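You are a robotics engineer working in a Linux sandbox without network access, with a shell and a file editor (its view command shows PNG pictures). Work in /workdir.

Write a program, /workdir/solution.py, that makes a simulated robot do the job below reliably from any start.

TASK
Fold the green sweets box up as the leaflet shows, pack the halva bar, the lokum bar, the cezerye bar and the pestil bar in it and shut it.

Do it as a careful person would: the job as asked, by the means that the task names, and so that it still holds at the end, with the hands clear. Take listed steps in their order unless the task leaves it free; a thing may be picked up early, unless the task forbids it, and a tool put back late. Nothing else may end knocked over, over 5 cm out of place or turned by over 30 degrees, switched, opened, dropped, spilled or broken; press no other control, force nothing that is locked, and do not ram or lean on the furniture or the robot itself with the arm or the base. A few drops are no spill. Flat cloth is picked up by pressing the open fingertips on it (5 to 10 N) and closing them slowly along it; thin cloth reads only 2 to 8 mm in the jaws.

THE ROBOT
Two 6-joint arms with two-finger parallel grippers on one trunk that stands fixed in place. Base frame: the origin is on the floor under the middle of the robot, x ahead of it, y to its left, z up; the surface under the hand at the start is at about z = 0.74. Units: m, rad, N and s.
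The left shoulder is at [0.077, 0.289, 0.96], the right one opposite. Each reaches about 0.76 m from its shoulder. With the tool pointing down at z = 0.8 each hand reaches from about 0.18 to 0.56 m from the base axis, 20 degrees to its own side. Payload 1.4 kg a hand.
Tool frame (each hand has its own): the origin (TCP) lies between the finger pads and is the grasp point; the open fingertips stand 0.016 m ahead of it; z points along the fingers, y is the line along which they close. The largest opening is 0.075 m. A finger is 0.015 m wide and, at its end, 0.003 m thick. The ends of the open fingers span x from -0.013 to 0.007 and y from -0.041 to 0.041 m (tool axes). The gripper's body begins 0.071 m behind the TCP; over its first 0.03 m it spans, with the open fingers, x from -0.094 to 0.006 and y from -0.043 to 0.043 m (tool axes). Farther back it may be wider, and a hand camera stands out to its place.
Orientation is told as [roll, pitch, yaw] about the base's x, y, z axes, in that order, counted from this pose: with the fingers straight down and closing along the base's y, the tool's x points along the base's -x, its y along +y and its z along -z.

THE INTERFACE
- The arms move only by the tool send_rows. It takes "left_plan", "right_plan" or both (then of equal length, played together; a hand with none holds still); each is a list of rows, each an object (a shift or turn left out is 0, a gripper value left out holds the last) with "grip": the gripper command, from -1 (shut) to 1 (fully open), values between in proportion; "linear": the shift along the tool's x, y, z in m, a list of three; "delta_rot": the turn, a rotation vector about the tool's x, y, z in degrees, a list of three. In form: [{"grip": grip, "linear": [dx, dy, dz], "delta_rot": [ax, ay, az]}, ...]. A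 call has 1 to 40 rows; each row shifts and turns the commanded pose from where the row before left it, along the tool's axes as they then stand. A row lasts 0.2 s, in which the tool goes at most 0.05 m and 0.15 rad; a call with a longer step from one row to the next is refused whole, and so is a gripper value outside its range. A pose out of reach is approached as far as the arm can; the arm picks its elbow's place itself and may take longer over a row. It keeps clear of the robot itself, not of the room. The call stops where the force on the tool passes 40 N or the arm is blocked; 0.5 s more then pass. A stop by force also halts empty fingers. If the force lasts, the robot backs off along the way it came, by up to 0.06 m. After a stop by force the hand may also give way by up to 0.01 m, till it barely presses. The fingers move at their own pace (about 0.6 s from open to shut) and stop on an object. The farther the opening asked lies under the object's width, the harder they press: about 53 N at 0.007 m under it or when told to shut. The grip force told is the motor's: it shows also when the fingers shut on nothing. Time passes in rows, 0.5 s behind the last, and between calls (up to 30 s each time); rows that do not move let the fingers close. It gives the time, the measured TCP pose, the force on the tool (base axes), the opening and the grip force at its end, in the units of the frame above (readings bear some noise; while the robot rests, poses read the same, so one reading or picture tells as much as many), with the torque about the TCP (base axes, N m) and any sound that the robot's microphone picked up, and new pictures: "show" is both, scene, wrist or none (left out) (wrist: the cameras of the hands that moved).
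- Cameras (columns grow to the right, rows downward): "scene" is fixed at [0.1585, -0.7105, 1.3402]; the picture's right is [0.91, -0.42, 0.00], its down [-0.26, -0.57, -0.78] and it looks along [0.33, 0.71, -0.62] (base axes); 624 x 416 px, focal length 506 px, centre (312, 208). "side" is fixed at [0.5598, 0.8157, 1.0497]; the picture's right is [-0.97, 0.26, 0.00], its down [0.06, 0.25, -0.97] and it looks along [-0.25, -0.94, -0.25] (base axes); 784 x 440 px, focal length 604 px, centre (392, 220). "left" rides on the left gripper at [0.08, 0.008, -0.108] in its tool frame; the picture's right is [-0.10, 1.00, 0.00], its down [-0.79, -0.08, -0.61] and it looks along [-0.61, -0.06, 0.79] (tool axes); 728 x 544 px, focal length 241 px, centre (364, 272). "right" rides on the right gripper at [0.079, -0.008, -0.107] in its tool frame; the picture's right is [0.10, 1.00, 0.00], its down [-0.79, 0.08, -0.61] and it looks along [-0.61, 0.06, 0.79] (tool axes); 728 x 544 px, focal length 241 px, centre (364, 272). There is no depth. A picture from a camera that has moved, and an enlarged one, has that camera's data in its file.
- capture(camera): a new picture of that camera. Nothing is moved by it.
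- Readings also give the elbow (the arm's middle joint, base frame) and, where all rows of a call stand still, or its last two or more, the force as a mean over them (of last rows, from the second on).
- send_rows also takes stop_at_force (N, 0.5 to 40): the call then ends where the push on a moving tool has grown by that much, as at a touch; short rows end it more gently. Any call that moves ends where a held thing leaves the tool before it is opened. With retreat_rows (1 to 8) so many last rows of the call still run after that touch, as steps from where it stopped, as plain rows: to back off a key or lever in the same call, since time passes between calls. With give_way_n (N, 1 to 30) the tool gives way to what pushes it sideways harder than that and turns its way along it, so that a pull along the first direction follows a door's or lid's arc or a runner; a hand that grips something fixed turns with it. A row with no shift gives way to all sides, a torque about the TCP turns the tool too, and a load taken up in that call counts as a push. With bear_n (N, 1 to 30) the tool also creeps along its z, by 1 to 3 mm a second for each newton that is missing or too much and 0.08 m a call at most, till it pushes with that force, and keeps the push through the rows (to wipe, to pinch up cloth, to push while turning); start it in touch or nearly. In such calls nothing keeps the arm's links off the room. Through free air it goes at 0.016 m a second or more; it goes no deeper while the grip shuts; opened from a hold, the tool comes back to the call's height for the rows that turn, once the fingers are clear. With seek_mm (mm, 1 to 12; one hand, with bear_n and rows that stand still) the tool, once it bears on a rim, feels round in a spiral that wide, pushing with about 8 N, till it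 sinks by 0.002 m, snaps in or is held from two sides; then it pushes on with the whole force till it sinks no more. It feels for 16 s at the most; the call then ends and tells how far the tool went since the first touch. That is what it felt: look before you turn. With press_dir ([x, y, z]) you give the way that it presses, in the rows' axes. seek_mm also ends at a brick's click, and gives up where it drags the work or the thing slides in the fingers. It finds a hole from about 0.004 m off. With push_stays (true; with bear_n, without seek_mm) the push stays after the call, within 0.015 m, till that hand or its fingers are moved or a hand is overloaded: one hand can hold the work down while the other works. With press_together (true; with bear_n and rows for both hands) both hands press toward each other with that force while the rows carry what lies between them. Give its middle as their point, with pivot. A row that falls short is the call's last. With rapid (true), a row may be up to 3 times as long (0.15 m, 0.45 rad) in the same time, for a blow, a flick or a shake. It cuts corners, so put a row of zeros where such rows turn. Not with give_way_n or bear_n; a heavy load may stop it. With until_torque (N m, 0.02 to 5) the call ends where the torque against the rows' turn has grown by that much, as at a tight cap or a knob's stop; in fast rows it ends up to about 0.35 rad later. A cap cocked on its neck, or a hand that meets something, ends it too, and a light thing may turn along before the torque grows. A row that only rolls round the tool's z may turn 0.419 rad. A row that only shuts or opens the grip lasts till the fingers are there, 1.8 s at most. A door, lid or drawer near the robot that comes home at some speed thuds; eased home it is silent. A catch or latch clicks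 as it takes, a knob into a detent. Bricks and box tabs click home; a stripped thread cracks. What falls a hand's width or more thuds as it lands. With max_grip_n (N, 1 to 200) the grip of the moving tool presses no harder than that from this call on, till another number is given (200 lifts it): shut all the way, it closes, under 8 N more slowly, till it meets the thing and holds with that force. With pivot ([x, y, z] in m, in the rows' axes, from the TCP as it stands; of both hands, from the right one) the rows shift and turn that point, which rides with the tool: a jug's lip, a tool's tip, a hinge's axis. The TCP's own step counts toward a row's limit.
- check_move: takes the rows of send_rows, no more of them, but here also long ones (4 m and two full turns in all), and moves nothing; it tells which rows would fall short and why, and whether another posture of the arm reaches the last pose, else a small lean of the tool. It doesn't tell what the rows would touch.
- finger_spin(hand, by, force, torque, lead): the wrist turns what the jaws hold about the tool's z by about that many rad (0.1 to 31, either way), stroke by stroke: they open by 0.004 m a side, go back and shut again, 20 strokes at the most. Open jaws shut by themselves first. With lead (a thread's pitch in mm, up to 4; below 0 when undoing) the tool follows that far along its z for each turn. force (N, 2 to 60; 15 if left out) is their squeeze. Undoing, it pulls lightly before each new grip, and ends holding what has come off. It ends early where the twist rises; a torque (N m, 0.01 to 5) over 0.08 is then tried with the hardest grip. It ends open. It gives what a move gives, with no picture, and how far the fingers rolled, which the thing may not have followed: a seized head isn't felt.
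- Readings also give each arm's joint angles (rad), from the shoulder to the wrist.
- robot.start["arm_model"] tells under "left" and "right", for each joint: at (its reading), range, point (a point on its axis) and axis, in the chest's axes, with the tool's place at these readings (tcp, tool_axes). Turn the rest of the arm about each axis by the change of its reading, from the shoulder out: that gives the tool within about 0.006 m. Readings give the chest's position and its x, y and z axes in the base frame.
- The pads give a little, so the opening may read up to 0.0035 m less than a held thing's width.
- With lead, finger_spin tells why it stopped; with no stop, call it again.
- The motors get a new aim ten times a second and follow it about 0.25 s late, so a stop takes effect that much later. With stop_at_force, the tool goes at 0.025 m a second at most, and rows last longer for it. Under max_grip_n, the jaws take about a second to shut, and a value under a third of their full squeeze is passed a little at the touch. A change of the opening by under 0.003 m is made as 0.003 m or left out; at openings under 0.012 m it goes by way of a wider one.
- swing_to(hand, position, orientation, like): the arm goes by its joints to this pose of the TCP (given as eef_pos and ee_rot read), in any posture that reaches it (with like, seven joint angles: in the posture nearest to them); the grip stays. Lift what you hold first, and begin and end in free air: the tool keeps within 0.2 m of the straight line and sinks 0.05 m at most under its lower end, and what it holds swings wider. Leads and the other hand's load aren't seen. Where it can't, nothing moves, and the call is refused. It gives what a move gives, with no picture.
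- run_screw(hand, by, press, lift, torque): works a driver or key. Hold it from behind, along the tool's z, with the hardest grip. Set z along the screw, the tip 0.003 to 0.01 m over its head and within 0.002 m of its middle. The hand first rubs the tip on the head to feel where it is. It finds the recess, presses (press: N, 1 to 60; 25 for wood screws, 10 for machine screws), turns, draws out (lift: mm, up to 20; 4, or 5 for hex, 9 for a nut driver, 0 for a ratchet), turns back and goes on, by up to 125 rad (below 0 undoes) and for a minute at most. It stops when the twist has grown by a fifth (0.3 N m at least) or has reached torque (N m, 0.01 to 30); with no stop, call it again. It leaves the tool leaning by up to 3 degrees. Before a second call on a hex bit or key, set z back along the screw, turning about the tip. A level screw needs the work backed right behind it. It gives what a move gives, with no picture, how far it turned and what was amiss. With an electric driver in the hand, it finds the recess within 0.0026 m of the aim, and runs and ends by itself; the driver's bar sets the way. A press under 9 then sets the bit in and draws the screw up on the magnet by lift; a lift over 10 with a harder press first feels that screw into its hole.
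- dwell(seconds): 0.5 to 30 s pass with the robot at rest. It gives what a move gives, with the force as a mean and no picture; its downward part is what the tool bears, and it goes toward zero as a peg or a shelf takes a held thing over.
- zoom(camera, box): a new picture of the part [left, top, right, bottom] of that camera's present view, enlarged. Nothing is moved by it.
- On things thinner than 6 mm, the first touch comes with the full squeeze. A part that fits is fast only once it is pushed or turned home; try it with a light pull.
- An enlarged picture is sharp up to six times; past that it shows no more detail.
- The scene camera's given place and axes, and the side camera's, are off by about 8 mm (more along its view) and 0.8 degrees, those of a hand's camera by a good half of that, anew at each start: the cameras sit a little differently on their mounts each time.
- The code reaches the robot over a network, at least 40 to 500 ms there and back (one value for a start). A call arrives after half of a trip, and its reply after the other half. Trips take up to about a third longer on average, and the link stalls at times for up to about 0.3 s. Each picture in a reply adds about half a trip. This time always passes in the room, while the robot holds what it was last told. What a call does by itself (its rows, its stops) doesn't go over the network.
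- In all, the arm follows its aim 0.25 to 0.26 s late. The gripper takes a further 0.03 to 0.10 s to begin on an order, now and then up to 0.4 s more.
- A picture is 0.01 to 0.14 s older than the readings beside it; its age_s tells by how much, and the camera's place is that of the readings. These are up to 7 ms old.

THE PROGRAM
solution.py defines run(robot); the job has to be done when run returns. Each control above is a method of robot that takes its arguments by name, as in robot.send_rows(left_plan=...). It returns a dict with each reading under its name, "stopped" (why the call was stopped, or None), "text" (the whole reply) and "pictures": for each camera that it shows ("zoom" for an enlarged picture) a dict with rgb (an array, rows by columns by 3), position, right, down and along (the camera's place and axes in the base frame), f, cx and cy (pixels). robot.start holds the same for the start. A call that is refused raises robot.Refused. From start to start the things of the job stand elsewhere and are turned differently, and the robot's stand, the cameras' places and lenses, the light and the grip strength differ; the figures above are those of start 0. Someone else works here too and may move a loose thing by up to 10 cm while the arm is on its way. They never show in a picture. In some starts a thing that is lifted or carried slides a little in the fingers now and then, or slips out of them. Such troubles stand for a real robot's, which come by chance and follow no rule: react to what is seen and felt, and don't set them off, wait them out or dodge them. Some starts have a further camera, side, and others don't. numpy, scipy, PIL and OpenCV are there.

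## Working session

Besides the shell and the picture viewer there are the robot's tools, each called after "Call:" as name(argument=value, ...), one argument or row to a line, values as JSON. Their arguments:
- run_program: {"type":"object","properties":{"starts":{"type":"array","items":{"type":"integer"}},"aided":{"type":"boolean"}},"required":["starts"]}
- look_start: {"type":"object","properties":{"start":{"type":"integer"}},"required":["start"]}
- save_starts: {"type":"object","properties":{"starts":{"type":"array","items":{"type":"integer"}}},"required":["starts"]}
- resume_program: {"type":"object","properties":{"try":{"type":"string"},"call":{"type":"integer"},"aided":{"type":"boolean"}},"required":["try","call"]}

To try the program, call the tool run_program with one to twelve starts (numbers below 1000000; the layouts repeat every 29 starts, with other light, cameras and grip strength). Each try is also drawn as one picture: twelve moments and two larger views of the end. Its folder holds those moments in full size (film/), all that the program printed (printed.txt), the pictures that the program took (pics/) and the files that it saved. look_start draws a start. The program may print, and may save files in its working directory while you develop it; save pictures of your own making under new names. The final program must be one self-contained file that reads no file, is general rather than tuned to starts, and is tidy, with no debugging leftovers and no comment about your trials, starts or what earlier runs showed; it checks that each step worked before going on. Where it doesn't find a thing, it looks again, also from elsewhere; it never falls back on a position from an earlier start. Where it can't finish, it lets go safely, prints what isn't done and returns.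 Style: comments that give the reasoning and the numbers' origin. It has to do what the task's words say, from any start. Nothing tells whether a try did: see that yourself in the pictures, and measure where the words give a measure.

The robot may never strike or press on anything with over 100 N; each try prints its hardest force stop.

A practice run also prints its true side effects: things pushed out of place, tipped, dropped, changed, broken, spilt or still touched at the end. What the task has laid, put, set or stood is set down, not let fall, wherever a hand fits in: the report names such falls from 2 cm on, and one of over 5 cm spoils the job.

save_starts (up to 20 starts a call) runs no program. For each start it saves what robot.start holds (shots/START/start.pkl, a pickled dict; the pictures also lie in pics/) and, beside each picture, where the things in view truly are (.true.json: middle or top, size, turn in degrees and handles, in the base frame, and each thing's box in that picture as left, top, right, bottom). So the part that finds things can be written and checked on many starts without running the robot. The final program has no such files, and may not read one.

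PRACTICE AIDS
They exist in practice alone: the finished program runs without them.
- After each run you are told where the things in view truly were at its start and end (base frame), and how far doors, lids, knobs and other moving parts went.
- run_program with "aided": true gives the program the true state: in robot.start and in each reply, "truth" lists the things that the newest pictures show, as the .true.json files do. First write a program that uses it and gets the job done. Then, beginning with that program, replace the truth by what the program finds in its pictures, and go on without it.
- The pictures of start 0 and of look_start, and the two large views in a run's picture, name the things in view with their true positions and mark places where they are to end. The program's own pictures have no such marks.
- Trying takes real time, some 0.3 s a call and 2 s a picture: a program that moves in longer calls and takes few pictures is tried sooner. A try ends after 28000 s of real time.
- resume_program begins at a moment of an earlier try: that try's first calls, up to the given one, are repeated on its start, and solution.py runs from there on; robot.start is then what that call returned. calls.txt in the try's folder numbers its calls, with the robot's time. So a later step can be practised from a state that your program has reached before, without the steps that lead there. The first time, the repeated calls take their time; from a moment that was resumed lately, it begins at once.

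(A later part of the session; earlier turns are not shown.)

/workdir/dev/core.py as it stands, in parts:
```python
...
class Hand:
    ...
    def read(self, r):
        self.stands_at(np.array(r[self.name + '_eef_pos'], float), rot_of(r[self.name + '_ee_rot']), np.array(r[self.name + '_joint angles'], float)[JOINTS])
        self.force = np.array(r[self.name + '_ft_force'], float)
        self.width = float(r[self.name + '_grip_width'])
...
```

```bash
cd /workdir && cat dev/plan.py | sed -n 150,246p
```

```text
    follow_way(W, h, way, opening)

def move(W, h, keys, step=0.008, chunk=3, **options):
    """Straight lines through the keys. Where the hand has no load it goes a few rows at a time, making up for its lag."""
    hand = W.hands[h]
    a, rows = hand.key(hand.aim), []
    for b in keys:
        if b.box and W.hands[other(h)].holds:
            b = b.following(W.box)
        part = between((a.p, a.R), (b.p, b.R), step=step, least=int(abs(b.ask - a.ask) / 0.02) + 1)
        for j, pose in enumerate(part):
            u = (j + 1) / len(part)
            rows.append((pose, a.push + u * (b.push - a.push), a.ask + u * (b.ask - a.ask) if b.ask and a.ask else b.ask, b.grip))
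        a = b
    while rows:
        free, grip = not np.any(rows[0][1]), rows[0][3]
        n = next((i for i, row in enumerate(rows) if np.any(row[1]) == free or row[3] != grip or free and i == chunk), len(rows))
        (poses, pushes, widths, _), rows, before = zip(*rows[:n]), rows[n:], hand.q
        learns = free and not np.any(hand.push)
        if grip:
            options['max_grip_n'] = grip
        if not W.play({h: hand.follow(poses, pushes)}, {h: widths}, rest=1, **options):
            return False
        if learns:
            hand.learn(before)
    return True

def drive(W, h, keys, most=9.0, keep=False, snaps=False, **options):
    """Go through keys that push a panel, adding as much force as it takes to keep up with them. A finger that runs
    ahead has slipped off, unless the panel `snaps`: then it goes on from where it has got to."""
    hand, behind = W.hands[h], 0.0
    extra = hand.extra * keep
    def lag(key):
        return (key.following(W.box) if W.hands[other(h)].holds else key).p + key.R @ TIP - hand.tip()
    for key in keys:
        if behind < -0.008 and lag(key) @ key.into < 0 and key is not keys[-1]:
            continue
        for _ in range(5):
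            # A panel's edge is as much lower as the finger lags, and the tip must stay under it.
            step = key.plus(extra + 0.01 * UP)
            step.p = key.p - UP * np.clip(behind, 0, 0.008) * key.rise
            hand.aim = hand.q
            if not move(W, h, [step], **options) and not W.slipped:
                return False
            behind = lag(step) @ key.into
            if behind < -0.016 and not snaps:
                return False
            # The force that would make up most of the lag if the panel gave way; more would set the hand swinging.
            J = hand.chain.jac(hand.q)[2][:3]
            extra = (extra + np.linalg.solve(J / STIFF @ J.T + np.eye(3) / 350, lag(step))) * (behind > -0.008)
            extra -= min(extra @ key.into, 0) * key.into
            hardest = np.linalg.norm(extra) > most
            extra = hand.extra = extra * most / max(most, np.linalg.norm(extra))
            if behind < 0.0035 or hardest:
                break
    return True

def settle(W, h, key, within=0.0015):
    """Repeat a key until the fingertips are there."""
    for _ in range(3):
        if np.linalg.norm(W.hands[h].tip() - key.p - key.R @ TIP) < within:
            break
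        move(W, h, [key])

def let_go(W, h):
    """Take a pressing hand off the card: straight up, or it drags the box along."""
    hand = W.hands[h]
    if hand.holds:
        p, R = hand.true(hand.aim)
        hand.holds = None
        move(W, h, [Key(p + d, R, hand.opening) for d in (0.002 * UP, 0.008 * UP, 0.012 * UP - 0.015 * R[:, 2])])
        W.loosen(0.002, 1)

def leaning(lean, toward, spin):
    """Tool axes with the hand leaning by `lean` toward the bearing `toward`, camera first at bearing `spin` (degrees)."""
    lean, toward, spin = np.broadcast_arrays(*map(np.radians, (lean, toward, spin)))
    axis = np.stack([-np.sin(toward), np.cos(toward), 0 * toward], -1)
    return rv(axis * lean[..., None]) @ rv((spin - np.pi)[..., None] * UP) @ R0

def grid(*ranges):
    return [g.ravel() for g in np.meshgrid(*ranges, indexing='ij')]

def lowest_corner(R, opening=0.0):
    """The point of the fingertips that meets a level surface first."""
    down = -R[..., 2, :]
    return np.stack([0.0005 + 0.0055 * np.clip(down[..., 0] * 10, -1, 1), (opening / 2 + 0.0023) * np.clip(down[..., 1] * 10, -1, 1), 0 * down[..., 0] + TIP[2]], -1)

def park(W, h, mate=NOBODY, slope=6):
    """Take a hand out of the way, on its own side and clear of where the other will be (`mate`)."""
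    let_go(W, h)
    s, opening = 1 if h == 'left' else -1, W.hands[h].opening
    for x, y, z in ((0.30, 0.30, 0.93), (0.30, 0.40, 0.95), (0.26, 0.48, 0.97), (0.32, 0.24, 1.0)):
        p, R = np.array([x, s * y, z]), leaning(15, 180 + s * (y - 0.36) * 300, 180 + s * (y - 0.36) * 300)
        way = find_way(W, h, (p, R), opening, slope) if ease(W, h, p[None], R[None], opening, mate=mate)[0] > 1 else None
        if way is not None:
            return follow_way(W, h, way, opening)
    raise Trouble('no way back')
```

```bash
cd /workdir && cat > /tmp/sh1.py <<'E'
import glob,re,sys
for run in sys.argv[1:]:
  for d in sorted(glob.glob(f'/workdir/runs/{run}_start*')):
    L=open(d+'/log.txt').read()
    for m in re.finditer(r'STEP (shut|press) #(\d).*?(?=STEP )',L,re.S):
        out=[]
        for l in m[0].split('\n'):
            def three(l):
                a=dict(re.findall(r'([a-z+-]+) (-?\d+)',l)); return '/'.join(a.get(k,'?') for k in('back','lid','flap'))
            if l.startswith('  now'): out.append('v'+three(l))
            elif 'PEEK' in l: out.append('T'+three(l))
            elif 'tucked lag' in l: out.append('lag'+re.sub(r'\.0|\s+',' ',l.split('lag')[1]).replace('  ',' '))
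            elif re.match(r'\s*(TROUBLE|caught|SLIDE|STOP|SOUND)',l): out.append(l.strip()[:28])
        print(d.split('/')[-1],m[1],m[2],*out)
    print('    end',re.findall(r'PEEK \d+.*(back.*)',L)[-1:])
E
python3 /tmp/sh1.py 100 101
```

```text
100_start101 shut 1 v94/53/63 lag [3 , 2 , -0 ] [-0.1 -2.4 -2.8] T86/81/109 v88/91/89 T87/93/87 v87/93/93
    end ['back 87 lid 93 flap 86 side+ 89 side- 89 wing- 90 0']
100_start104 shut 1 v97/46/70 lag [0 , 1 , 0 ] [ 0.3 -2.7 -3.3] T87/77/117 v86/96/86 T87/91/88 v86/91/86
    end ['back 87 lid 91 flap 88 side+ 89 wing+ 89 side- 90 wing- 90 0']
100_start106 shut 1 v93/40/62 caught [-0.1 -0.8 -4.9] lag [-1 , 5 , -19 ] [ -1.2 -5.1 -12.9] T91/43/70 v94/39/70 T91/43/69 v78/33/62
100_start106 shut 2 TROUBLE no clear way v44/30/64
100_start106 shut 3 TROUBLE no clear way v49/22/65
100_start106 shut 4 TROUBLE no clear way v52/18/65
100_start106 shut 5 TROUBLE no clear way v50/20/72
100_start106 shut 6 SLIDE 0.52 [ 0.007  0.012 46 TROUBLE no way back v49/21/72
100_start106 shut 7 SLIDE 0.38 [ 0.027  0.039 48 TROUBLE no way back v49/22/71
100_start106 shut 8 SLIDE 0.46 [ 0.017  0.022 49 TROUBLE no way back v54/17/72
    end ['back 91 lid 43 flap 69 wing+ 96 wing- 75 0']
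100_start107 shut 1 v93/56/54 lag [1 , 0 , -2 ] [-0.1 -1. -1.7] T91/74/66 v93/82/40 T91/85/38 TROUBLE the flap is outside v53/50/50
100_start107 shut 2 v86/65/53 caught [ 1.9 -1.8 -4.2] lag [3 , -1 , -6 ] [ 2.8 -8.5 -11.5] T86/77/82 v91/85/36 T90/85/36 TROUBLE the flap is outside v53/51/50
100_start107 shut 3 v86/67/51 caught [ 1.8  0.6 -4.6] lag [1 , 1 , -6 ] [ 2.1 -5.1 -12.1] T85/78/76 v101/75/47 T91/87/18 TROUBLE the flap is outside v55/51/37
100_start107 shut 4 v85/67/59 caught [ 1.8 -2.7 -3.8] lag [2 , -1 , -4 ] [ 1.8 -9. -9.6] T87/77/78 v92/85/37 T90/85/36 TROUBLE the flap is outside v53/49/43
100_start107 shut 5 v85/66/64 caught [ 1.7 -1.5 -4.4] lag [0 , 7 , 9 ] [ 1.4 -6.8 -10.1] T91/86/29 v99/78/59 T87/88/32 TROUBLE the flap is outside v53/53/47
100_start107 shut 6 v84/67/49 caught [ 2.5  0.6 -4.3] lag [2 , 2 , -5 ] [ 2.9 -4.4 -11.5] T85/78/76 v99/77/44 T88/88/26 TROUBLE the flap is outside v53/52/44
    end ['back 52 lid 54 flap 46 side- 89 wing- 87 0']
100_start61 shut 1 v91/57/75 lag [1 , 0 , -2 ] [-0.5 -0.8 -1.2] T91/75/73 v90/85/44 T91/84/42 TROUBLE the flap is outside v53/49/60
100_start61 shut 2 v90/58/63 lag [1 , 0 , -0 ] [ 0.7 -2.5 -2.8] T86/82/116 v86/91/88 T87/94/86 v86/93/91
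    end ['back 87 lid 94 flap 86 side+ 89 wing+ 88 side- 90 wing- 90 0']
100_start62 shut 1 v94/53/70 lag [-1 , -1 , -0 ] [ 0.1 -0.2 -1.2] T91/76/70 v93/82/39 T91/85/38 TROUBLE the flap is outside v54/48/52
100_start62 shut 2 v88/61/57 caught [ 0.4 -0.2 -5. ] lag [1 , -1 , -8 ] [ -0.1 -5.6 -12.7] T85/78/77 v103/73/40 T91/86/24 TROUBLE the flap is outside v54/50/46
100_start62 shut 3 v89/61/42 caught [ 2.5  0.8 -4.3] lag [-2 , 8 , 8 ] [ 2.9 -4.1 -10.3] T91/86/26 v94/80/42 T91/87/20 TROUBLE the flap is outside v55/51/41
100_start62 shut 4 v89/58/29 caught [ 4.   2.9 -0.9] lag [-0 , 9 , 2 ] [ 2.9 -2.5 -4.7] T90/88/-2 v93/78/38 T91/88/-2 TROUBLE the flap is outside v56/48/9
100_start62 shut 5 v90/67/44 caught [-1.4 -1.1 -4.7] lag [-0 , 0 , -6 ] [ -2.3 -7. -11.7] T85/78/83 v92/84/36 T91/85/35 TROUBLE the flap is outside v55/43/47
    end ['back 91 lid 85 flap 35 side+ 90 wing+ 88 side- 90 wing- 88 0']
    end ['back 0 lid 0 flap 73 wing+ 91 side- 90 wing- 93 0']
100_start87 shut 1 v92/56/67 lag [0 , 1 , -0 ] [-0.4 -3.5 -4.7] T89/77/122 v87/92/89 T88/92/87 v87/92/89
    end ['back 87 lid 93 flap 86 side+ 89 wing+ 90 side- 90 wing- 90 0']
100_start89 shut 1 v93/55/63 caught [-0.6 -1.5 -3.9] lag [0 , 3 , 4 ] [-0.7 -1.7 -4. ] T91/78/68 v92/82/47 T91/82/52 TROUBLE the flap is outside v53/47/57
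100_start89 shut 2 v92/59/110 caught [-0.1 -2.7 -4.2] lag [-0 , 1 , -4 ] [-0.1 -5.5 -9.5] T91/67/92 v90/82/43 T88/91/5 TROUBLE the flap is outside v55/50/16
100_start89 shut 3 v81/58/56 lag [-2 , -0 , 1 ] [ 0. -2.3 -3.3] T86/84/41 v92/83/39 T91/84/41 TROUBLE the flap is outside v56/42/47
100_start89 shut 4
    end ['back 91 lid 84 flap 41 side+ 89 wing+ 87 side- 89 wing- 87 0']
100_start94 shut 1 v94/49/69 lag [0 , 1 , -1 ] [-1. -4.1 -3.6] T91/72/128 v88/92/90 T90/89/91 v84/91/88
    end ['back 87 lid 87 flap 90 side+ 90 wing+ 90 side- 89 wing- 91 0']
100_start96 shut 1 SLIDE 0.42 [  0.006  -0.014  v48/16/74 v94/53/72 lag [1 , 1 , -1 ] [-1.1 1. -3.1] T89/78/116 v87/94/88 T88/95/85 v87/92/89
    end ['back 87 lid 94 flap 86 side+ 90 wing+ 89 side- 90 wing- 89 0']
100_start97 shut 1 v93/53/78 lag [1 , 1 , -1 ] [ 0.1 -2.6 -2.9] T91/75/121 v88/94/89 T89/94/86 v86/93/90
    end ['back 87 lid 94 flap 86 side+ 90 wing+ 94 side- 90 wing- 90 0']
    end ['back 0 lid -0 flap 0 side- 83 wing- 0 0']
    end ['back 14 lid -2 flap 69 wing+ 90 wing- 57 0']
101_start110 shut 1 v94/51/77 v91/73/116 T89/76/116 caught [ 1.3  0.2 -2.9] lag [-3 , 2 , 2 ] [ 0. 2.6 -4.8] v86/93/88 T87/94/86 v87/94/89
    end ['back 87 lid 95 flap 84 side+ 90 wing+ 89 side- 90 wing- 94 0']
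    end ['back 0 lid -0 flap 69 side- 90 wing- 92 0']
101_start112 shut 1 v91/42/79 v89/44/82 T91/43/78 TROUBLE the flap has missed  v60/18/80
101_start112 shut 2 v90/43/77 v91/42/78 T91/43/78 TROUBLE the flap has missed  v53/23/78
101_start112 shut 3 v91/42/80 v91/37/87 T91/38/85 TROUBLE the flap has missed  v54/19/78
101_start112 shut 4 v92/41/77 v91/43/93 T91/43/91 caught [ 0.1 -1.6 -4.7] lag [-2 , 5 , -12 ] [ -0.3 -5.1 -12.4] v93/40/79 T91/43/78 v86/23/78
101_start112 shut 5 SLIDE -9 [  0.006   0.125 -3 v49/19/78 TROUBLE no clear way v49/20/77
101_start112 shut 6 v91/42/84 v92/42/112 T91/43/101 caught [-0.6 -1.2 -4.8] lag [-8 , 3 , -19 ] [-2.3 -3.4 -9.5] v91/42/81 T91/43/78 v85/26/78
101_start112 shut 7 SLIDE -9 [ 0.067  0.05  -2.1 v48/21/78 v36/21/78 v37/20/85 T37/?/? TROUBLE the flap has missed  v35/19/71
101_start112 shut 8 SLIDE 0.14 [-0.013  0.066 22 v37/19/72 TROUBLE the box is not where v49/23/78
    end ['back 37 side+ 89 side- 89 0']
101_start113 shut 1 v92/52/64 v93/73/73 T91/77/72 TROUBLE the flap has missed  v56/40/74
101_start113 shut 2 SLIDE 0.4 [ 0.003 -0.002 41. v55/40/75 v92/55/78 v89/77/113 T86/81/112 lag [0 , 0 , -1 ] [ 0.7 2.5 -3.2] v87/93/88 T88/94/86 v89/92/32
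101_start113 shut 3 TROUBLE out of reach v101/79/108
    end ['back 88 lid 95 side+ 90 wing+ 90 side- 90 wing- 94 0']
101_start114 shut 1 v93/54/73 v94/72/111 T90/77/119 lag [0 , 0 , -0 ] [-0.8 -3. -4.2] v89/92/92 T89/93/87 v86/92/90
    end ['back 87 lid 93 flap 86 side+ 90 side- 90 wing- 90 0']
101_start115 shut 1 v95/39/74 v94/40/75 T91/43/75 TROUBLE the flap has missed  v56/25/75
101_start115 shut 2 TROUBLE the lid got away v28/90/75
    end ['back 91 lid 43 flap 75 side+ 89 wing+ 90 0']
101_start116 shut 1 v94/52/72 v87/79/113 T86/81/112 lag [2 , -0 , 0 ] [-0.4 -2.3 -4. ] v88/91/90 T87/93/86 v88/91/98
    end ['back 87 lid 96 flap 84 side+ 90 side- 90 wing- 90 0']
101_start117 shut 1 v93/40/71 v89/22/101 T86/26/97 lag [0 , 4 , 5 ] [ 1.1 -3.5 -3.7] v68/18/72 T66/24/? v64/20/71
101_start117 shut 2 v91/43/72 v94/39/90 T91/43/90 caught [-0.  -0.3 -5. ] lag [-8 , 10 , -20 ] [ 0.2 -3.8 -10.2] v97/36/71 T91/43/70 v71/31/66
101_start117 shut 3 v90/44/57 v93/41/83 T91/43/86 TROUBLE the flap has missed  v47/23/65
101_start117 shut 4 v96/37/53 v95/38/108 T91/43/113 caught [-0.5 -0.9 -4.9] lag [-4 , 11 , -16 ] [ -0.3 -4.7 -13.2] v92/41/76 T91/43/70 v81/24/66
101_start117 shut 5 SLIDE -9 [  0.011   0.167 -4 v51/18/65 TROUBLE no clear way v50/20/63
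101_start117 shut 6 SLIDE 0.5 [-0.064  0.028  7. v51/17/64 v95/39/71 v91/43/83 T91/43/82 TROUBLE the flap has missed  v56/21/71
101_start117 shut 7 v86/51/67 v89/45/80 T91/42/83 TROUBLE the flap has missed  v49/21/70
101_start117 shut 8
    end ['back 91 lid 42 flap 83 0']
101_start118 shut 1 v93/53/76 v93/68/93 T90/71/133 caught [-0.5  2.1 -3.2] lag [-1 , 3 , 1 ] [ 0.5 -0.5 -9.2] v93/87/88 T88/96/84 v92/87/89
    end ['back 87 lid 95 flap 84 side+ 90 wing+ 91 side- 90 wing- 90 0']
101_start119 shut 1 v94/40/75 v91/42/86 T91/43/92 TROUBLE the flap has missed  v53/19/77
101_start119 shut 2 v93/41/76 v93/40/77 T91/43/76 TROUBLE the flap has missed  v58/20/78
101_start119 shut 3 v88/48/75 v89/47/81 T91/43/82 TROUBLE the flap has missed  v51/22/77
101_start119 shut 4 v92/42/77 v91/43/77 T91/43/76 TROUBLE the flap has missed  v57/21/78
101_start119 shut 5 v92/42/76 v92/42/81 T91/43/81 TROUBLE the flap has missed  v53/23/77
101_start119 shut 6 SLIDE 0.47 [ 0.035 -0.002 45 v45/17/77 v91/44/77 v91/42/108 T91/43/111 caught [ 0.3 -1.4 -4.8] lag [-8 , 11 , -17 ] [ -0. -3.8 -11. ] v71/17/80 T67/23/76 v69/20/80
101_start119 shut 7 SLIDE -9 [-0.028  0.092 40.0 v51/18/79 TROUBLE no clear way v50/19/79
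101_start119 shut 8 SLIDE 0.39 [ -0.015   0.012  v46/17/77 v89/46/75 v90/44/77 T91/43/76 TROUBLE the flap has missed  v57/24/77
    end ['back 91 lid 43 flap 76 wing+ 89 0']
```

```bash
cd /workdir && for d in runs/104_*; do echo "$d: $(cat $d/printed.txt | tr '\n' ';' | sed 's/.*\(pestil\|cezerye\)[^;]*;//' | cut -c1-600)"; done; ls runs/104_start1024; tail -5 runs/104_start1024/calls.txt; grep -c . runs/104_start1024/calls.txt; cat runs/104_start1024/printed.txt | tr '\n' ';'
```

```text
runs/104_start1019:  2185 s: lift, try 1; 2287 s: raise, try 1; 2366 s: shut, try 1;The box is folded, packed and shut.;
runs/104_start1020:  1749 s: lift, try 1; 1804 s: raise, try 1; 1874 s: shut, try 1;         the flap is outside; 1989 s: shut, try 2;         the flap has missed the box; 2088 s: shut, try 3;         the flap has missed the box; 2192 s: shut, try 4; 2315 s: shut, try 5;         the flap has missed the box; 2409 s: shut, try 6;         the flap has missed the box; 2532 s: shut, try 7;         the flap has missed the box; 2647 s: shut, try 8;         the flap has missed the box; 2770 s: shut, try 9;         the flap has missed the box;Stopped: the step "shut" has failed again and again. Not done: shut the lid.;
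runs/104_start1021:  1572 s: lift, try 1; 1661 s: raise, try 1; 1730 s: shut, try 1;The box is folded, packed and shut.;
runs/104_start1022: 
runs/104_start1023:  1598 s: lift, try 1; 1656 s: raise, try 1; 1721 s: shut, try 1; 1815 s: shut, try 2;         out of reach; 1853 s: shut, try 3;         out of reach; 1886 s: shut, try 4;         out of reach; 1920 s: shut, try 5;         out of reach; 1953 s: shut, try 6;         out of reach; 1986 s: shut, try 7;         out of reach; 2019 s: shut, try 8;         out of reach;The box is folded, packed and shut.;
runs/104_start1024:  1802 s: lift, try 1; 1888 s: raise, try 1; 2005 s: shut, try 1; 2121 s: shut, try 2;         out of reach; 2159 s: shut, try 3;         out of reach; 2192 s: shut, try 4;         out of reach; 2226 s: shut, try 5;         out of reach; 2260 s: shut, try 6;         out of reach; 2294 s: shut, try 7;         out of reach; 2328 s: shut, try 8;         out of reach; 2362 s: shut, try 9;         out of reach;Stopped: the step "shut" has failed again and again. Not done: shut the lid.;
runs/104_start1025:  1894 s: lift, try 1; 1996 s: raise, try 1; 2061 s: shut, try 1;         the flap is outside; 2160 s: shut, try 2;         the flap is outside; 2281 s: shut, try 3;         out of reach; 2317 s: shut, try 4;         out of reach; 2351 s: shut, try 5;         out of reach; 2384 s: press, try 1; 2426 s: press, try 2;The box is folded, packed and shut.;
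runs/104_start1026:  1686 s: lift, try 1; 1782 s: raise, try 1; 1848 s: shut, try 1;The box is folded, packed and shut.;
runs/104_start1027:  1537 s: lift, try 1; 1592 s: raise, try 1; 1658 s: shut, try 1;The box is folded, packed and shut.;
runs/104_start1028:  1779 s: lift, try 1; 1879 s: raise, try 1; 2001 s: shut, try 1; 2112 s: press, try 1; 2150 s: press, try 2;The box is folded, packed and shut.;
runs/104_start1029:  1595 s: lift, try 1; 1677 s: raise, try 1; 1738 s: shut, try 1;The box is folded, packed and shut.;
runs/104_start1030:  2170 s: lift, try 1; 2241 s: raise, try 1; 2324 s: shut, try 1;The box is folded, packed and shut.;
calls.txt
film.png
printed.txt
solution.py
1385 2396.2 s capture
1386 2396.5 s capture
1387 2396.7 s capture
1388 2402.0 s send_rows
1389 2403.5 s send_rows
1389
   14 s: side- edge, try 1;   60 s: side- edge, try 2;  100 s: side-, try 1;  184 s: side-, try 2;  253 s: side+ edge, try 1;  284 s: side+ edge, try 2;  311 s: side+, try 1;  383 s: fear+, try 1;  494 s: fear+, try 2;  546 s: fear-, try 1;  622 s: fear-, try 2;  678 s: bear+, try 1;  741 s: bear-, try 1;  811 s: side+ upright, try 1;  837 s: inner edge, try 1;  914 s: front, try 1;  981 s: side- upright, try 1; 1008 s: curl, try 1; 1061 s: roll, try 1; 1126 s: flap edge, try 1; 1158 s: flap edge, try 2; 1186 s: flap, try 1; 1252 s: wing+ edge, try 1; 1287 s: wing+, try 1; 1360 s: wing- edge, try 1; 1430 s: wing-, try 1; 1507 s: wing-, try 2; 1552 s: halva, try 1; 1628 s: lokum, try 1; 1690 s: cezerye, try 1; 1746 s: pestil, try 1; 1802 s: lift, try 1; 1888 s: raise, try 1; 2005 s: shut, try 1; 2121 s: shut, try 2;         out of reach; 2159 s: shut, try 3;         out of reach; 2192 s: shut, try 4;         out of reach; 2226 s: shut, try 5;         out of reach; 2260 s: shut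, try 6;         out of reach; 2294 s: shut, try 7;         out of reach; 2328 s: shut, try 8;         out of reach; 2362 s: shut, try 9;         out of reach;Stopped: the step "shut" has failed again and again. Not done: shut the lid.;
```

```bash
cd /workdir && python3 - <<'E'
import glob,re,numpy as np
for d in sorted(glob.glob('runs/09[3-9]_*')+glob.glob('runs/10*')):
    try: L=open(d+'/log.txt').read().split('\n')
    except: continue
    step=''
    for i,l in enumerate(L):
        if l.startswith('STEP'): step=l[5:30]
        if l.startswith('STOP') and 'left the tool' not in l and 'None' not in l:
            print(d[5:],step,'|',L[i-1][:30],'|',l[:150])
E
sed -n 1,150p dev/plan.py
```

```text
093_start43 inner edge #1 call 44 t 5 | look 46 r 138/159 off [-1.0, - | STOP stopped in row 3 (right hand): the force on the tool passed its limit  [[-0.4, 0.0, -0.4], [0.1, 0.1, 1.9]]
093_start51 side- edge #1 call 27 t 3 | look 29 l 157/172 off [14.0, 4 | STOP stopped in row 11 (left hand): the force on the tool passed its limit  [[-1.7, 1.2, 1.1], [0.9, 0.1, 0.1]]
093_start55 inner edge #1 call 27 t 3 | look 30 l 148/176 off [8.0, -2 | STOP stopped in row 13 (left hand): the arm was blocked (hand on something  [[0.0, 1.6, 4.2], [-0.3, 0.9, -0.4]]
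095_start31 side- edge #1 call 37 t 5 | look 39 r 116/149 off [-0.0, 4 | STOP stopped in row 17 (right hand): the force on the tool passed its limit [[0.5, 0.4, 0.0], [2.0, 0.7, 3.5]]
095_start31 inner edge #1 call 51 t 7 | look 79 r 140/169 off [1.0, 3. | STOP stopped in row 3 (right hand): the force on the tool passed its limit  [[0.1, 0.0, 0.2], [0.3, -0.8, 0.8]]
095_start36 side+ edge #1 call 12 t 1 | look 14 r 149/165 off [9.0, -0 | STOP stopped in row 17 (right hand): the force on the tool passed its limit [[0.8, 0.7, 0.6], [-1.6, -0.4, 3.1]]
095_start38 side- edge #1 call 27 t 3 | look 30 r 141/158 off [4.0, -4 | STOP stopped in row 16 (right hand): the arm was blocked (hand on something [[0.3, -0.9, 0.0], [-0.6, 0.3, 2.9]]
095_start43 side+ edge #1 call 12 t 1 | look 14 r 189/218 off [1.0, -1 | STOP stopped in row 16 (right hand): the arm was blocked (hand on something [[-0.1, 0.7, 0.0], [-2.7, -3.9, 5.5]]
095_start43 inner edge #1 call 46 t 6 | look 64 l 142/167 off [1.0, -2 | STOP stopped in row 19 (left hand): the arm was blocked (hand on something  [[-3.5, 3.0, 3.6], [-0.7, 0.3, 0.8]]
095_start43 wing- edge #1 call 98 t 1 | look 102 r 94/95 off [1.0, -3. | STOP stopped in row 15 (right hand): the arm was blocked (hand on something [[0.3, -0.3, 0.8], [-0.8, -2.7, 3.5]]
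095_start46 side+ edge #1 call 13 t 1 | look 15 l 154/177 off [-0.0, 2 | STOP stopped in row 15 (left hand): the force on the tool passed its limit  [[-2.3, 1.5, 1.6], [-0.6, -0.1, 0.1]]
095_start46 inner edge #1 call 29 t 4 | look 32 l 119/143 off [-0.0, 1 | STOP stopped in row 20 (left hand): the arm was blocked (hand on something  [[-1.8, 3.6, 5.5], [-0.2, 0.2, 0.7]]
095_start48 side+ edge #1 call 12 t 1 | look 14 r 130/156 off [-4.0, - | STOP stopped in row 17 (right hand): the arm was blocked (hand on something [[-0.3, 0.6, 0.3], [-1.2, -1.8, 4.3]]
095_start48 side- edge #1 call 27 t 4 | look 30 l 152/185 off [-7.0, 3 | STOP stopped in row 14 (left hand): the arm was blocked (hand on something  [[-1.8, 1.7, 4.2], [0.3, 0.1, -0.4]]
095_start52 inner edge #1 call 42 t 7 | look 45 l 146/162 off [-2.0, - | STOP stopped in row 20 (left hand): the force on the tool passed its limit  [[1.8, -2.0, 3.0], [0.0, 1.5, 0.2]]
095_start52 wing- edge #1 call 93 t 1 | look 96 r 93/94 off [-3.0, -2. | STOP stopped in row 16 (right hand): the arm was blocked (hand on something [[-0.2, -0.3, 0.1], [-1.5, -3.9, 4.4]]
096_start36 side+ edge #1 call 12 t 1 | look 14 r 149/164 off [9.0, 0. | STOP stopped in row 29 (right hand): the arm was blocked (hand on something [[0.7, 0.0, -0.3], [0.2, -0.5, 3.7]]
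096_start36 wing+ edge #1 call 76 t 1 | look 78 r 83/94 off [7.0, -0.0 | STOP stopped in row 29 (right hand): the arm was blocked (hand on something [[-0.6, 0.3, -0.3], [-1.2, -0.4, 2.4]]
096_start43 side+ edge #1 call 12 t 1 | look 14 r 192/219 off [2.0, -1 | STOP stopped in row 29 (right hand): the arm was blocked (hand on something [[-0.5, -0.4, 0.1], [-1.1, -1.6, 4.0]]
096_start43 inner edge #1 call 43 t 6 | look 46 l 160/189 off [0.0, -3 | STOP stopped in row 34 (left hand): the arm was blocked (hand on something  [[-3.6, 3.5, 4.1], [0.7, 1.0, -1.1]]
096_start48 side+ edge #1 call 12 t 1 | look 14 r 127/155 off [-4.0, - | STOP stopped in row 29 (right hand): the arm was blocked (hand on something [[0.1, 0.2, -0.3], [-1.1, -0.3, 2.4]]
097_start61 roll #1 call 570 t 848 re |    pinch 8.6 | STOP stopped in row 1 (right hand): the force on the tool passed its limit  [[-0.9, 1.2, 2.2], [0.6, 1.0, 4.5]]
097_start61 roll #1 call 570 t 848 re | STOP stopped in row 1 (right h | STOP stopped in row 2 (right hand): the force on the tool passed its limit  [[0.4, -0.2, 0.3], [3.2, 2.4, 5.3]]
097_start61 roll #3 call 707 t 1018 r |    pinch 8.6 | STOP stopped in row 2 (left hand): the force on the tool passed its limit a [[-0.8, 0.7, 1.7], [1.0, 1.4, 3.1]]
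097_start61 roll #5 call 851 t 1198 r | SOUND 891 ['heard: click, clic | STOP stopped in row 2 (right hand): the force on the tool passed its limit  [[-0.8, 1.9, 3.0], [1.4, 1.5, 4.2]]
097_start71 roll #1 call 489 t 757 re | SOUND 543 ['heard: click, clic | STOP stopped in row 2 (right hand): the force on the tool passed its limit  [[-3.2, 2.0, 2.4], [-1.1, 0.5, 7.0]]
097_start73 wing- edge #1 call 827 t  | look 833 l 114/137 off [14.0,  | STOP stopped in row 3 (left hand): the force on the tool passed its limit a [[-0.4, -0.6, 0.3], [0.1, 0.6, 0.9]]
100_start107 side- #1 call 120 t 215 r | look 146 l 112/151 off [0.0, - | STOP stopped in row 3 (right hand): the force on the tool passed its limit  [[-0.1, 1.6, 2.1], [3.8, 0.6, 4.6]]
100_start66 wing- edge #1 call 912 t  | look 918 l 89/122 off [-6.0, - | STOP stopped in row 3 (left hand): the force on the tool passed its limit a [[-0.6, 0.3, 3.8], [0.2, 1.2, -0.4]]
100_start96 roll #6 call 1008 t 1836  | SOUND 1048 ['heard: click, cli | STOP stopped in row 2 (left hand): the force on the tool passed its limit a [[0.9, -2.2, 4.5], [-0.9, -1.3, 3.2]]
101_start108 side+ edge #1 call 12 t 1 | look 14 r 201/229 off [-2.0, - | STOP stopped in row 40 (right hand): the force on the tool passed its limit [[-0.7, -0.4, -0.2], [1.5, 0.3, 1.9]]
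101_start108 roll #7 call 1014 t 1464  |    pinch 36.4 | STOP stopped in row 2 (left hand): the force on the tool passed its limit a [[0.4, 1.8, 3.1], [0.7, 1.3, 0.0]]
101_start110 roll #8 call 996 t 1639 r | SOUND 1032 ['heard: click, cli | STOP stopped in row 2 (left hand): the force on the tool passed its limit a [[-1.3, -1.1, 8.1], [0.2, -1.5, 3.1]]
101_start110 roll #8 call 996 t 1639 r | STOP stopped in row 2 (left ha | STOP stopped in row 3 (left hand): the force on the tool passed its limit a [[0.0, 0.7, 8.4], [-0.3, -1.2, -0.1]]
101_start111 front #1 call 603 t 963 r | look 610 r 125/171 off [-10.0, | STOP stopped in row 3 (right hand): the force on the tool passed its limit  [[-0.9, 2.6, 5.6], [0.0, -0.9, 0.5]]
101_start113 roll #3 call 761 t 1285 r | SOUND 799 ['heard: click, clic | STOP stopped in row 2 (right hand): the force on the tool passed its limit  [[0.5, 0.3, 0.9], [0.1, 1.0, 4.7]]
101_start113 flap #1 call 842 t 1418 r | look 875 l 143/182 off [7.0, - | STOP stopped in row 2 (right hand): the force on the tool passed its limit  [[-1.8, 1.7, 1.6], [0.9, 0.1, 3.0]]
101_start113 halva #1 call 1190 t 2009 | STOP stopped in row 4 (left ha | STOP stopped in row 3 (left hand): the force on the tool passed its limit a [[-1.5, 0.4, 2.6], [-1.2, -0.5, 1.0]]
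101_start114 wing- edge #1 call 1082 t | look 1110 l 109/132 off [1.0,  | STOP stopped in row 3 (left hand): the force on the tool passed its limit a [[-0.8, 1.2, 2.3], [0.1, 0.2, 0.1]]
# ---------------------------------------------------------------- choosing poses and ways
class Trouble(Exception):
    """A step that can't be done as planned."""

def other(h):
    return HANDS[h == 'left']

def panel_blocks(box):
    """A thin block for each panel that stands off the table."""
    out = {}
    for name, R, t in zip(NAMES, *box.frames()):
        ring = PANELS[name]['outline']
        lo, hi = ring.min(0), ring.max(0)
        if (ring @ R[2, :2] + t[2]).max() > box.pos[2] + 0.003:
            out[name] = t + R[:, :2] @ (lo + hi) / 2, R, np.r_[(hi - lo) / 2, CARD / 2]
    return out

def shape_of(W, h, keys=None):
    """The balls of an arm at these keys, or as it stands: true centres, commanded centres and radii."""
    hand, true, told = W.hands[h], [], []
    for s in keys or [hand.key()]:
        p, R = map(np.array, zip((s.p, s.R), hand.told(s.p, s.R, s.push) if keys else hand.chain.fk(hand.cmd)))
        c, r = arm_balls(p, R, hand.chain.ik(p, R)[2], s.opening, hand.load)
        true.append(c[0]), told.append(c[1])
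    return np.array(true), np.array(told), r
NOBODY = [], [], None

def eased(x):
    return np.minimum(x, 1 + 0.1 * (np.minimum(x, 4) - 1))

DEPTH = np.r_[TIP[2] - hand_balls(0)[:, 2], [1] * (len(NO_LOAD) + ARM_BALLS)]     # of each ball behind the fingertips
MARGIN = np.clip(0.003 + 0.1 * DEPTH, 0, 0.012)                  # grows from the tips, whose place is known best
SOME = (DEPTH > 0.06) | (np.arange(len(DEPTH)) % 3 == 0)

def clearance(c, r, blocks, touching=(), table=True):
    """For each pose, the least gap of its balls from the table and the blocks, in margins."""
    depth = DEPTH[:len(r)]
    gap = np.where((depth > 0.02) & table, c[..., 2] - r - TABLE - CARD, 1)
    low, high = c.min((0, 1)) - 0.09, c.max((0, 1)) + 0.09
    for name, b in blocks.items():
        size = np.abs(b[1]) @ b[2]
        if np.all(b[0] + size > low) and np.all(b[0] - size < high):
            gap = np.minimum(gap, np.where(depth > 0.045 if name in touching else True, block_gap(c, r, b), 1))
    return eased((gap / MARGIN[:len(r)]).min(1))

def ease(W, h, p, R, opening, box=None, mate=None, touching=(), floor=-1.0, push=0.0):
    """How well each pose suits: 1 and more is roomy, under 0 it is out of reach or meets something.
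    The fingers may meet the panels and things named in `touching`; poses under `floor` aren't worked out further."""
    hand = W.hands[h]
    mate = shape_of(W, other(h)) if mate is None else mate
    trunk = {name: b for name, b in TRUNK.items() if name != h}
    score = np.full(len(p), 2.0)
    # The true pose must clear the room; the commanded one, which the robot checks itself, must clear the robot.
    for told in (0, 1):
        k = np.flatnonzero(score > floor)
        pk, Rk = hand.told(p[k], R[k], np.broadcast_to(push, (len(p), 6))[k]) if told else (p[k], R[k])
        _, room, joints = hand.chain.ik(pk, Rk)
        score[k] = np.minimum(score[k], eased((room + 0.02) / 0.05 if told else (room - 0.03) / 0.2))
        m = score[k] > floor
        if not m.any():
            break
        k, (c, r) = k[m], arm_balls(pk[m], Rk[m], joints[m], opening, hand.load)
        if told:
            score[k] = np.minimum(score[k], clearance(c, r + 0.004, trunk, table=False))
        else:
            score[k] = np.minimum(score[k], clearance(c, r, {**trunk, **W.things, **panel_blocks(box or W.box)}, touching))
        for one in mate[told]:
            m = score[k] > floor
            if m.any():
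                gap = ball_gap(c[m][:, SOME], r[SOME], one[None, SOME], mate[2][SOME])
                score[k[m]] = np.minimum(score[k[m]], eased((gap - 0.005 * told) / 0.012))
    return score

JOINT_REACH = np.array([1, 1, 1, 0.7, 0.6, 0.35])   # how far a joint's turn moves the hand, roughly
def dense(qs, step=0.025):
    out = [qs[0][None]]
    for a, b in zip(qs, qs[1:]):
        n = int(np.max(np.abs(b - a) * JOINT_REACH) / step) + 1
        out.append(a + (b - a) * np.arange(1, n + 1)[:, None] / n)
    return np.concatenate(out)

def find_way(W, h, goal, opening, slope=6):
    """Joint waypoints from where the hand is to a pose, or None: the shortest clear way over a lazily checked roadmap."""
    hand = W.hands[h]
    chain, start = hand.chain, hand.true(hand.aim)
    ends = np.array([chain.ik(*start)[0], chain.ik(*goal)[0]])
    def worth(qs):
        return ease(W, h, *chain.fk(qs), opening)
    at_ends = worth(ends)
    def clear(qs):
        # Near its two ends the way need not be better than they are; it has to gain by `slope` for each radian.
        away = np.abs((qs[:, None] - ends) * JOINT_REACH).max(2)
        return worth(qs) >= np.minimum(0.9, (at_ends - 0.25 + slope * away).min(1))
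    if at_ends[1] < -0.5:
        return None
    if clear(dense(ends)).all():
        return ends
    nodes = [ends]
    for p, R in (start, goal):
        back = RNG.uniform(0.01, 0.14, (50, 1)) * (RNG.uniform(0, 1, (50, 1)) * (UP + R[:, 2]) - R[:, 2] + RNG.normal(0, 0.25, (50, 3)))
        nodes.append(chain.ik(p + back, np.tile(R, (50, 1, 1)))[0])
    u = RNG.uniform(0, 1, (200, 1))
    nodes.append(u * ends[0] + (1 - u) * ends[1] + RNG.normal(0, 1, (200, 6)) * [0.35, 0.3, 0.3, 0.25, 0.25, 0.4] + [-0.15, -0.2, 0, 0, 0, 0])
    nodes = np.concatenate(nodes)
    nodes = np.r_[ends, nodes[2:][clear(nodes[2:]) & np.all((nodes[2:] > chain.lo) & (nodes[2:] < chain.hi), 1)]]
    # Long hops are dear, as they are less likely to be clear.
    length = np.linalg.norm((nodes[:, None] - nodes) * JOINT_REACH, axis=2) ** 1.3 + 0.05
    checked = set()
    for _ in range(150):
        dist, before = dijkstra(length, indices=0, return_predecessors=True)
        if np.isinf(dist[1]):
            break
        way = [1]
        while way[-1]:
            way.append(before[way[-1]])
        for a, b in zip(way, way[1:]):
            if (a, b) not in checked:
                if not clear(dense(nodes[[a, b]])).all():
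                    length[a, b] = length[b, a] = 0
                    break
                checked.add((a, b))
        else:
            return nodes[way[::-1]]
    return None

def follow_way(W, h, way, opening):
    hand = W.hands[h]
    qs = dense(way, 0.08)[1:]
    before = hand.q.copy()
    if abs(opening - hand.opening) > 0.002 and hand.load is NO_LOAD:
        W.play({}, {h: opening})
    if not W.play({h: hand.follow(list(zip(*hand.chain.fk(qs))), np.zeros((len(qs), 6)))}, rest=3):
        raise Trouble('the way was blocked')
    if np.linalg.norm(hand.tip() - hand.key(hand.aim).p - hand.key(hand.aim).R @ TIP) > 0.018:
        # So far off in free air, the robot's commanded pose isn't the one kept here.
        note('RESYNC', h, mm(hand.tip() - hand.key(hand.aim).p - hand.key(hand.aim).R @ TIP))
        hand.cmd = hand.command(hand.q, hand.sense, 0)
    else:
        hand.learn(before)

def travel(W, h, goal, opening):
    """Go to a pose through free air; the other hand makes room if it must."""
    let_go(W, h)
    way = find_way(W, h, goal, opening)
    if way is None:
        park(W, other(h), shape_of(W, h, [Key(*goal, opening)]))
        way = find_way(W, h, goal, opening)
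    if way is None:
        raise Trouble('no clear way')
    follow_way(W, h, way, opening)
```

```bash
cd /workdir && for d in runs/104_*; do echo "$d: $(cat $d/printed.txt | tr '\n' ';' | sed 's/.*wing[^;]*;//; s/lift, try.*//; s/, try 1//g; s/  */ /g' | cut -c1-400)"; done; grep -h "laid" runs/10[01]_*/log.txt runs/097_*/log.txt | python3 -c "
import sys,numpy as np
A=np.array([eval(l.split('laid')[1]) for l in sys.stdin]); y=A[:,:,1].min(1); print(len(A),np.sort(y)); print(np.sort(A[:,:,1].max(1))[-12:]); print(np.sort(np.abs(A[:,:,0]).max(1))[-12:]); print(np.sort(np.abs(A[:,0,0]-A[:,1,0]))[-12:])"
```

```text
runs/104_start1019:  1765 s: halva; 1843 s: lokum; 1915 s: cezerye; the cezerye bar is not in the jaws; 1965 s: cezerye, try 2; 2040 s: cezerye, try 3; 2117 s: pestil; 2185 s: 
runs/104_start1020:  1426 s: halva; 1493 s: lokum; 1561 s: cezerye; 1627 s: cezerye, try 2; 1694 s: pestil; 1749 s: 
runs/104_start1021:  1323 s: halva; 1386 s: lokum; the lokum bar has moved; 1409 s: lokum, try 2; 1464 s: cezerye; 1520 s: pestil; 1572 s: 
runs/104_start1022: Stopped: the blank, the leaflet or a bar was not found. Not done: fold the box, pack the halva bar, pack the lokum bar, pack the cezerye bar, pack the pestil bar, shut the lid.;
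runs/104_start1023:  1293 s: halva; 1362 s: lokum; 1426 s: cezerye; 1490 s: cezerye, try 2; 1546 s: pestil; 1598 s: 
runs/104_start1024:  1552 s: halva; 1628 s: lokum; 1690 s: cezerye; 1746 s: pestil; 1802 s: 
runs/104_start1025:  1590 s: halva; 1663 s: lokum; 1725 s: cezerye; 1784 s: pestil; the pestil bar is not in the jaws; 1829 s: pestil, try 2; 1894 s: 
runs/104_start1026:  1438 s: halva; 1508 s: lokum; 1568 s: cezerye; 1625 s: pestil; 1686 s: 
runs/104_start1027:  1297 s: halva; 1368 s: lokum; 1431 s: cezerye; 1487 s: pestil; 1537 s: 
runs/104_start1028:  1586 s: lokum; 1655 s: cezerye; 1723 s: pestil; 1779 s: 
runs/104_start1029:  1391 s: lokum; 1456 s: cezerye; the cezerye bar has moved; 1478 s: cezerye, try 2; 1536 s: pestil; 1595 s: 
runs/104_start1030:  1868 s: halva; 1951 s: lokum; 2034 s: cezerye; 2102 s: pestil; 2170 s: Traceback (most recent call last):
  File "<string>", line 3, in <module>
    A=np.array([eval(l.split('laid')[1]) for l in sys.stdin]); y=A[:,:,1].min(1); print(len(A),np.sort(y)); print(np.sort(A[:,:,1].max(1))[-12:]); print(np.sort(np.abs(A[:,:,0]).max(1))[-12:]); print(np.sort(np.abs(A[:,0,0]-A[:,1,0]))[-12:])
                ~~~~^^^^^^^^^^^^^^^^^^^^
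  File "<string>", line 1
    [[59.0, -39.0], [58.0, 46.0]] 0.8
                                  ^^^
SyntaxError: invalid syntax
```

View /workdir/runs/104_start1025/film.png

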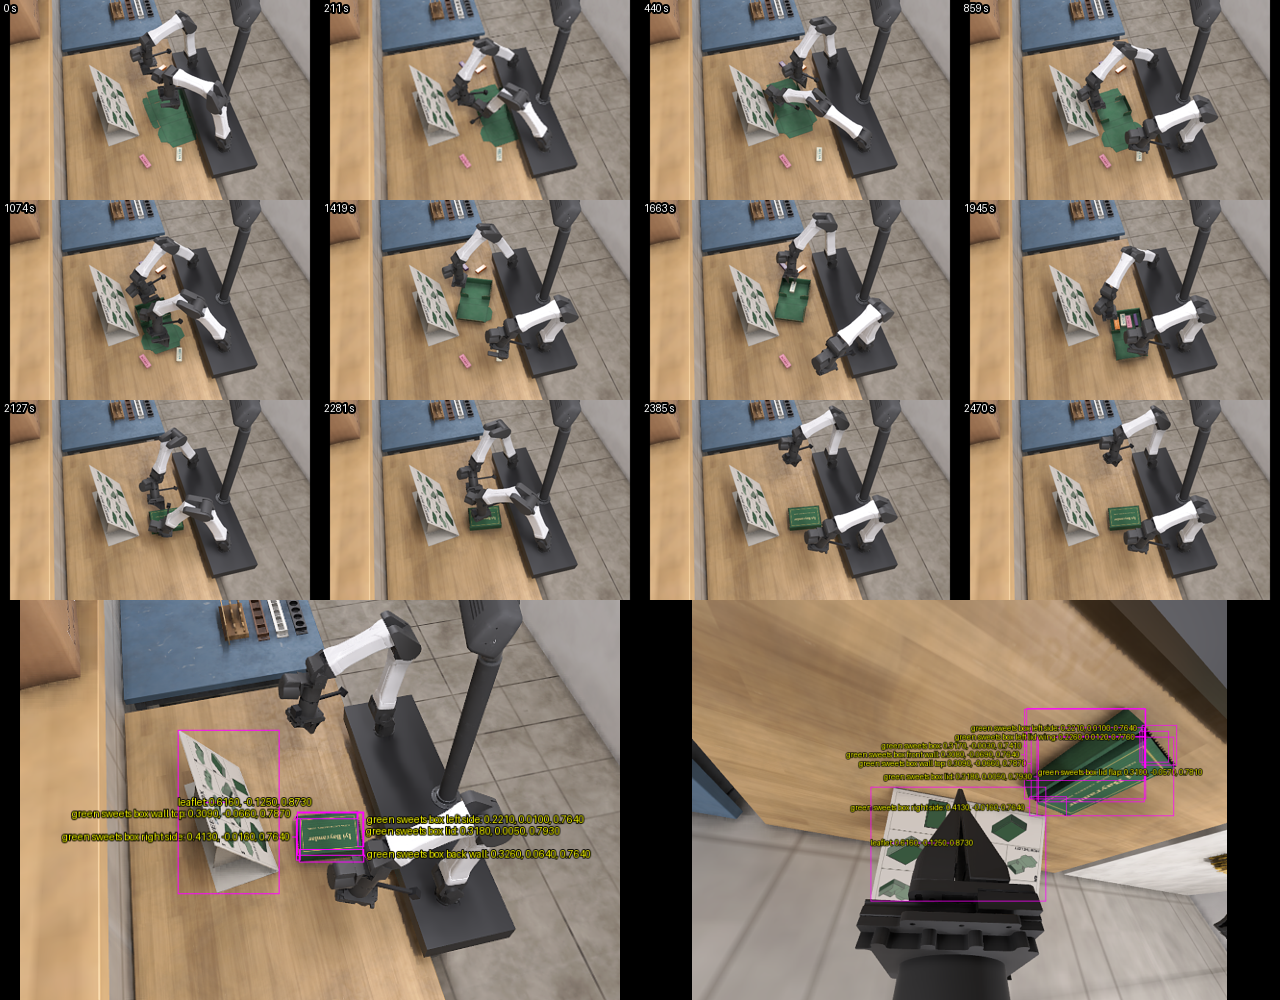

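```bash
cd /workdir && python3 -c "
import cv2,numpy as np
a=cv2.imread('runs/104_start1025/film.png')[290:370,1090:1180]
cv2.imwrite('tmp_v3.png',cv2.resize(a,None,fx=7,fy=7,interpolation=cv2.INTER_CUBIC))"
grep -h "laid" runs/10[01]_*/log.txt runs/097_*/log.txt | python3 -c "
import sys,numpy as np
A=np.array([eval(l.split('laid')[1].split(']]')[0]+']]') for l in sys.stdin]); A=A[np.abs(A).max((1,2))<100]; y=A[:,:,1].min(1); print(len(A),np.sort(y)); print(np.sort(A[:,:,1].max(1))[-12:]); print(np.sort(np.abs(A[:,:,0]).max(1))[-12:]); print(np.sort(np.abs(A[:,0,0]-A[:,1,0]))[-12:])"
```

```text
123 [-56. -51. -49. -48. -48. -46. -46. -46. -45. -45. -45. -44. -44. -44.
 -44. -44. -44. -44. -44. -44. -44. -43. -43. -43. -43. -43. -43. -43.
 -43. -42. -42. -42. -42. -42. -41. -41. -41. -41. -41. -41. -41. -41.
 -40. -40. -40. -40. -40. -40. -40. -40. -40. -39. -39. -39. -39. -39.
 -39. -39. -39. -38. -38. -38. -38. -38. -38. -38. -38. -38. -37. -37.
 -37. -37. -37. -37. -37. -36. -36. -36. -36. -36. -36. -35. -35. -35.
 -35. -35. -35. -35. -34. -34. -34. -34. -34. -34. -34. -34. -33. -33.
 -33. -33. -33. -33. -33. -33. -32. -32. -32. -32. -31. -31. -30. -30.
 -30. -29. -29. -29. -28. -28. -28. -25. -24. -22. -18.]
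[55. 55. 56. 56. 56. 57. 57. 57. 60. 61. 63. 67.]
[62. 62. 62. 62. 62. 62. 63. 63. 63. 63. 66. 68.]
[3. 3. 3. 3. 3. 3. 3. 3. 4. 4. 4. 5.]
```

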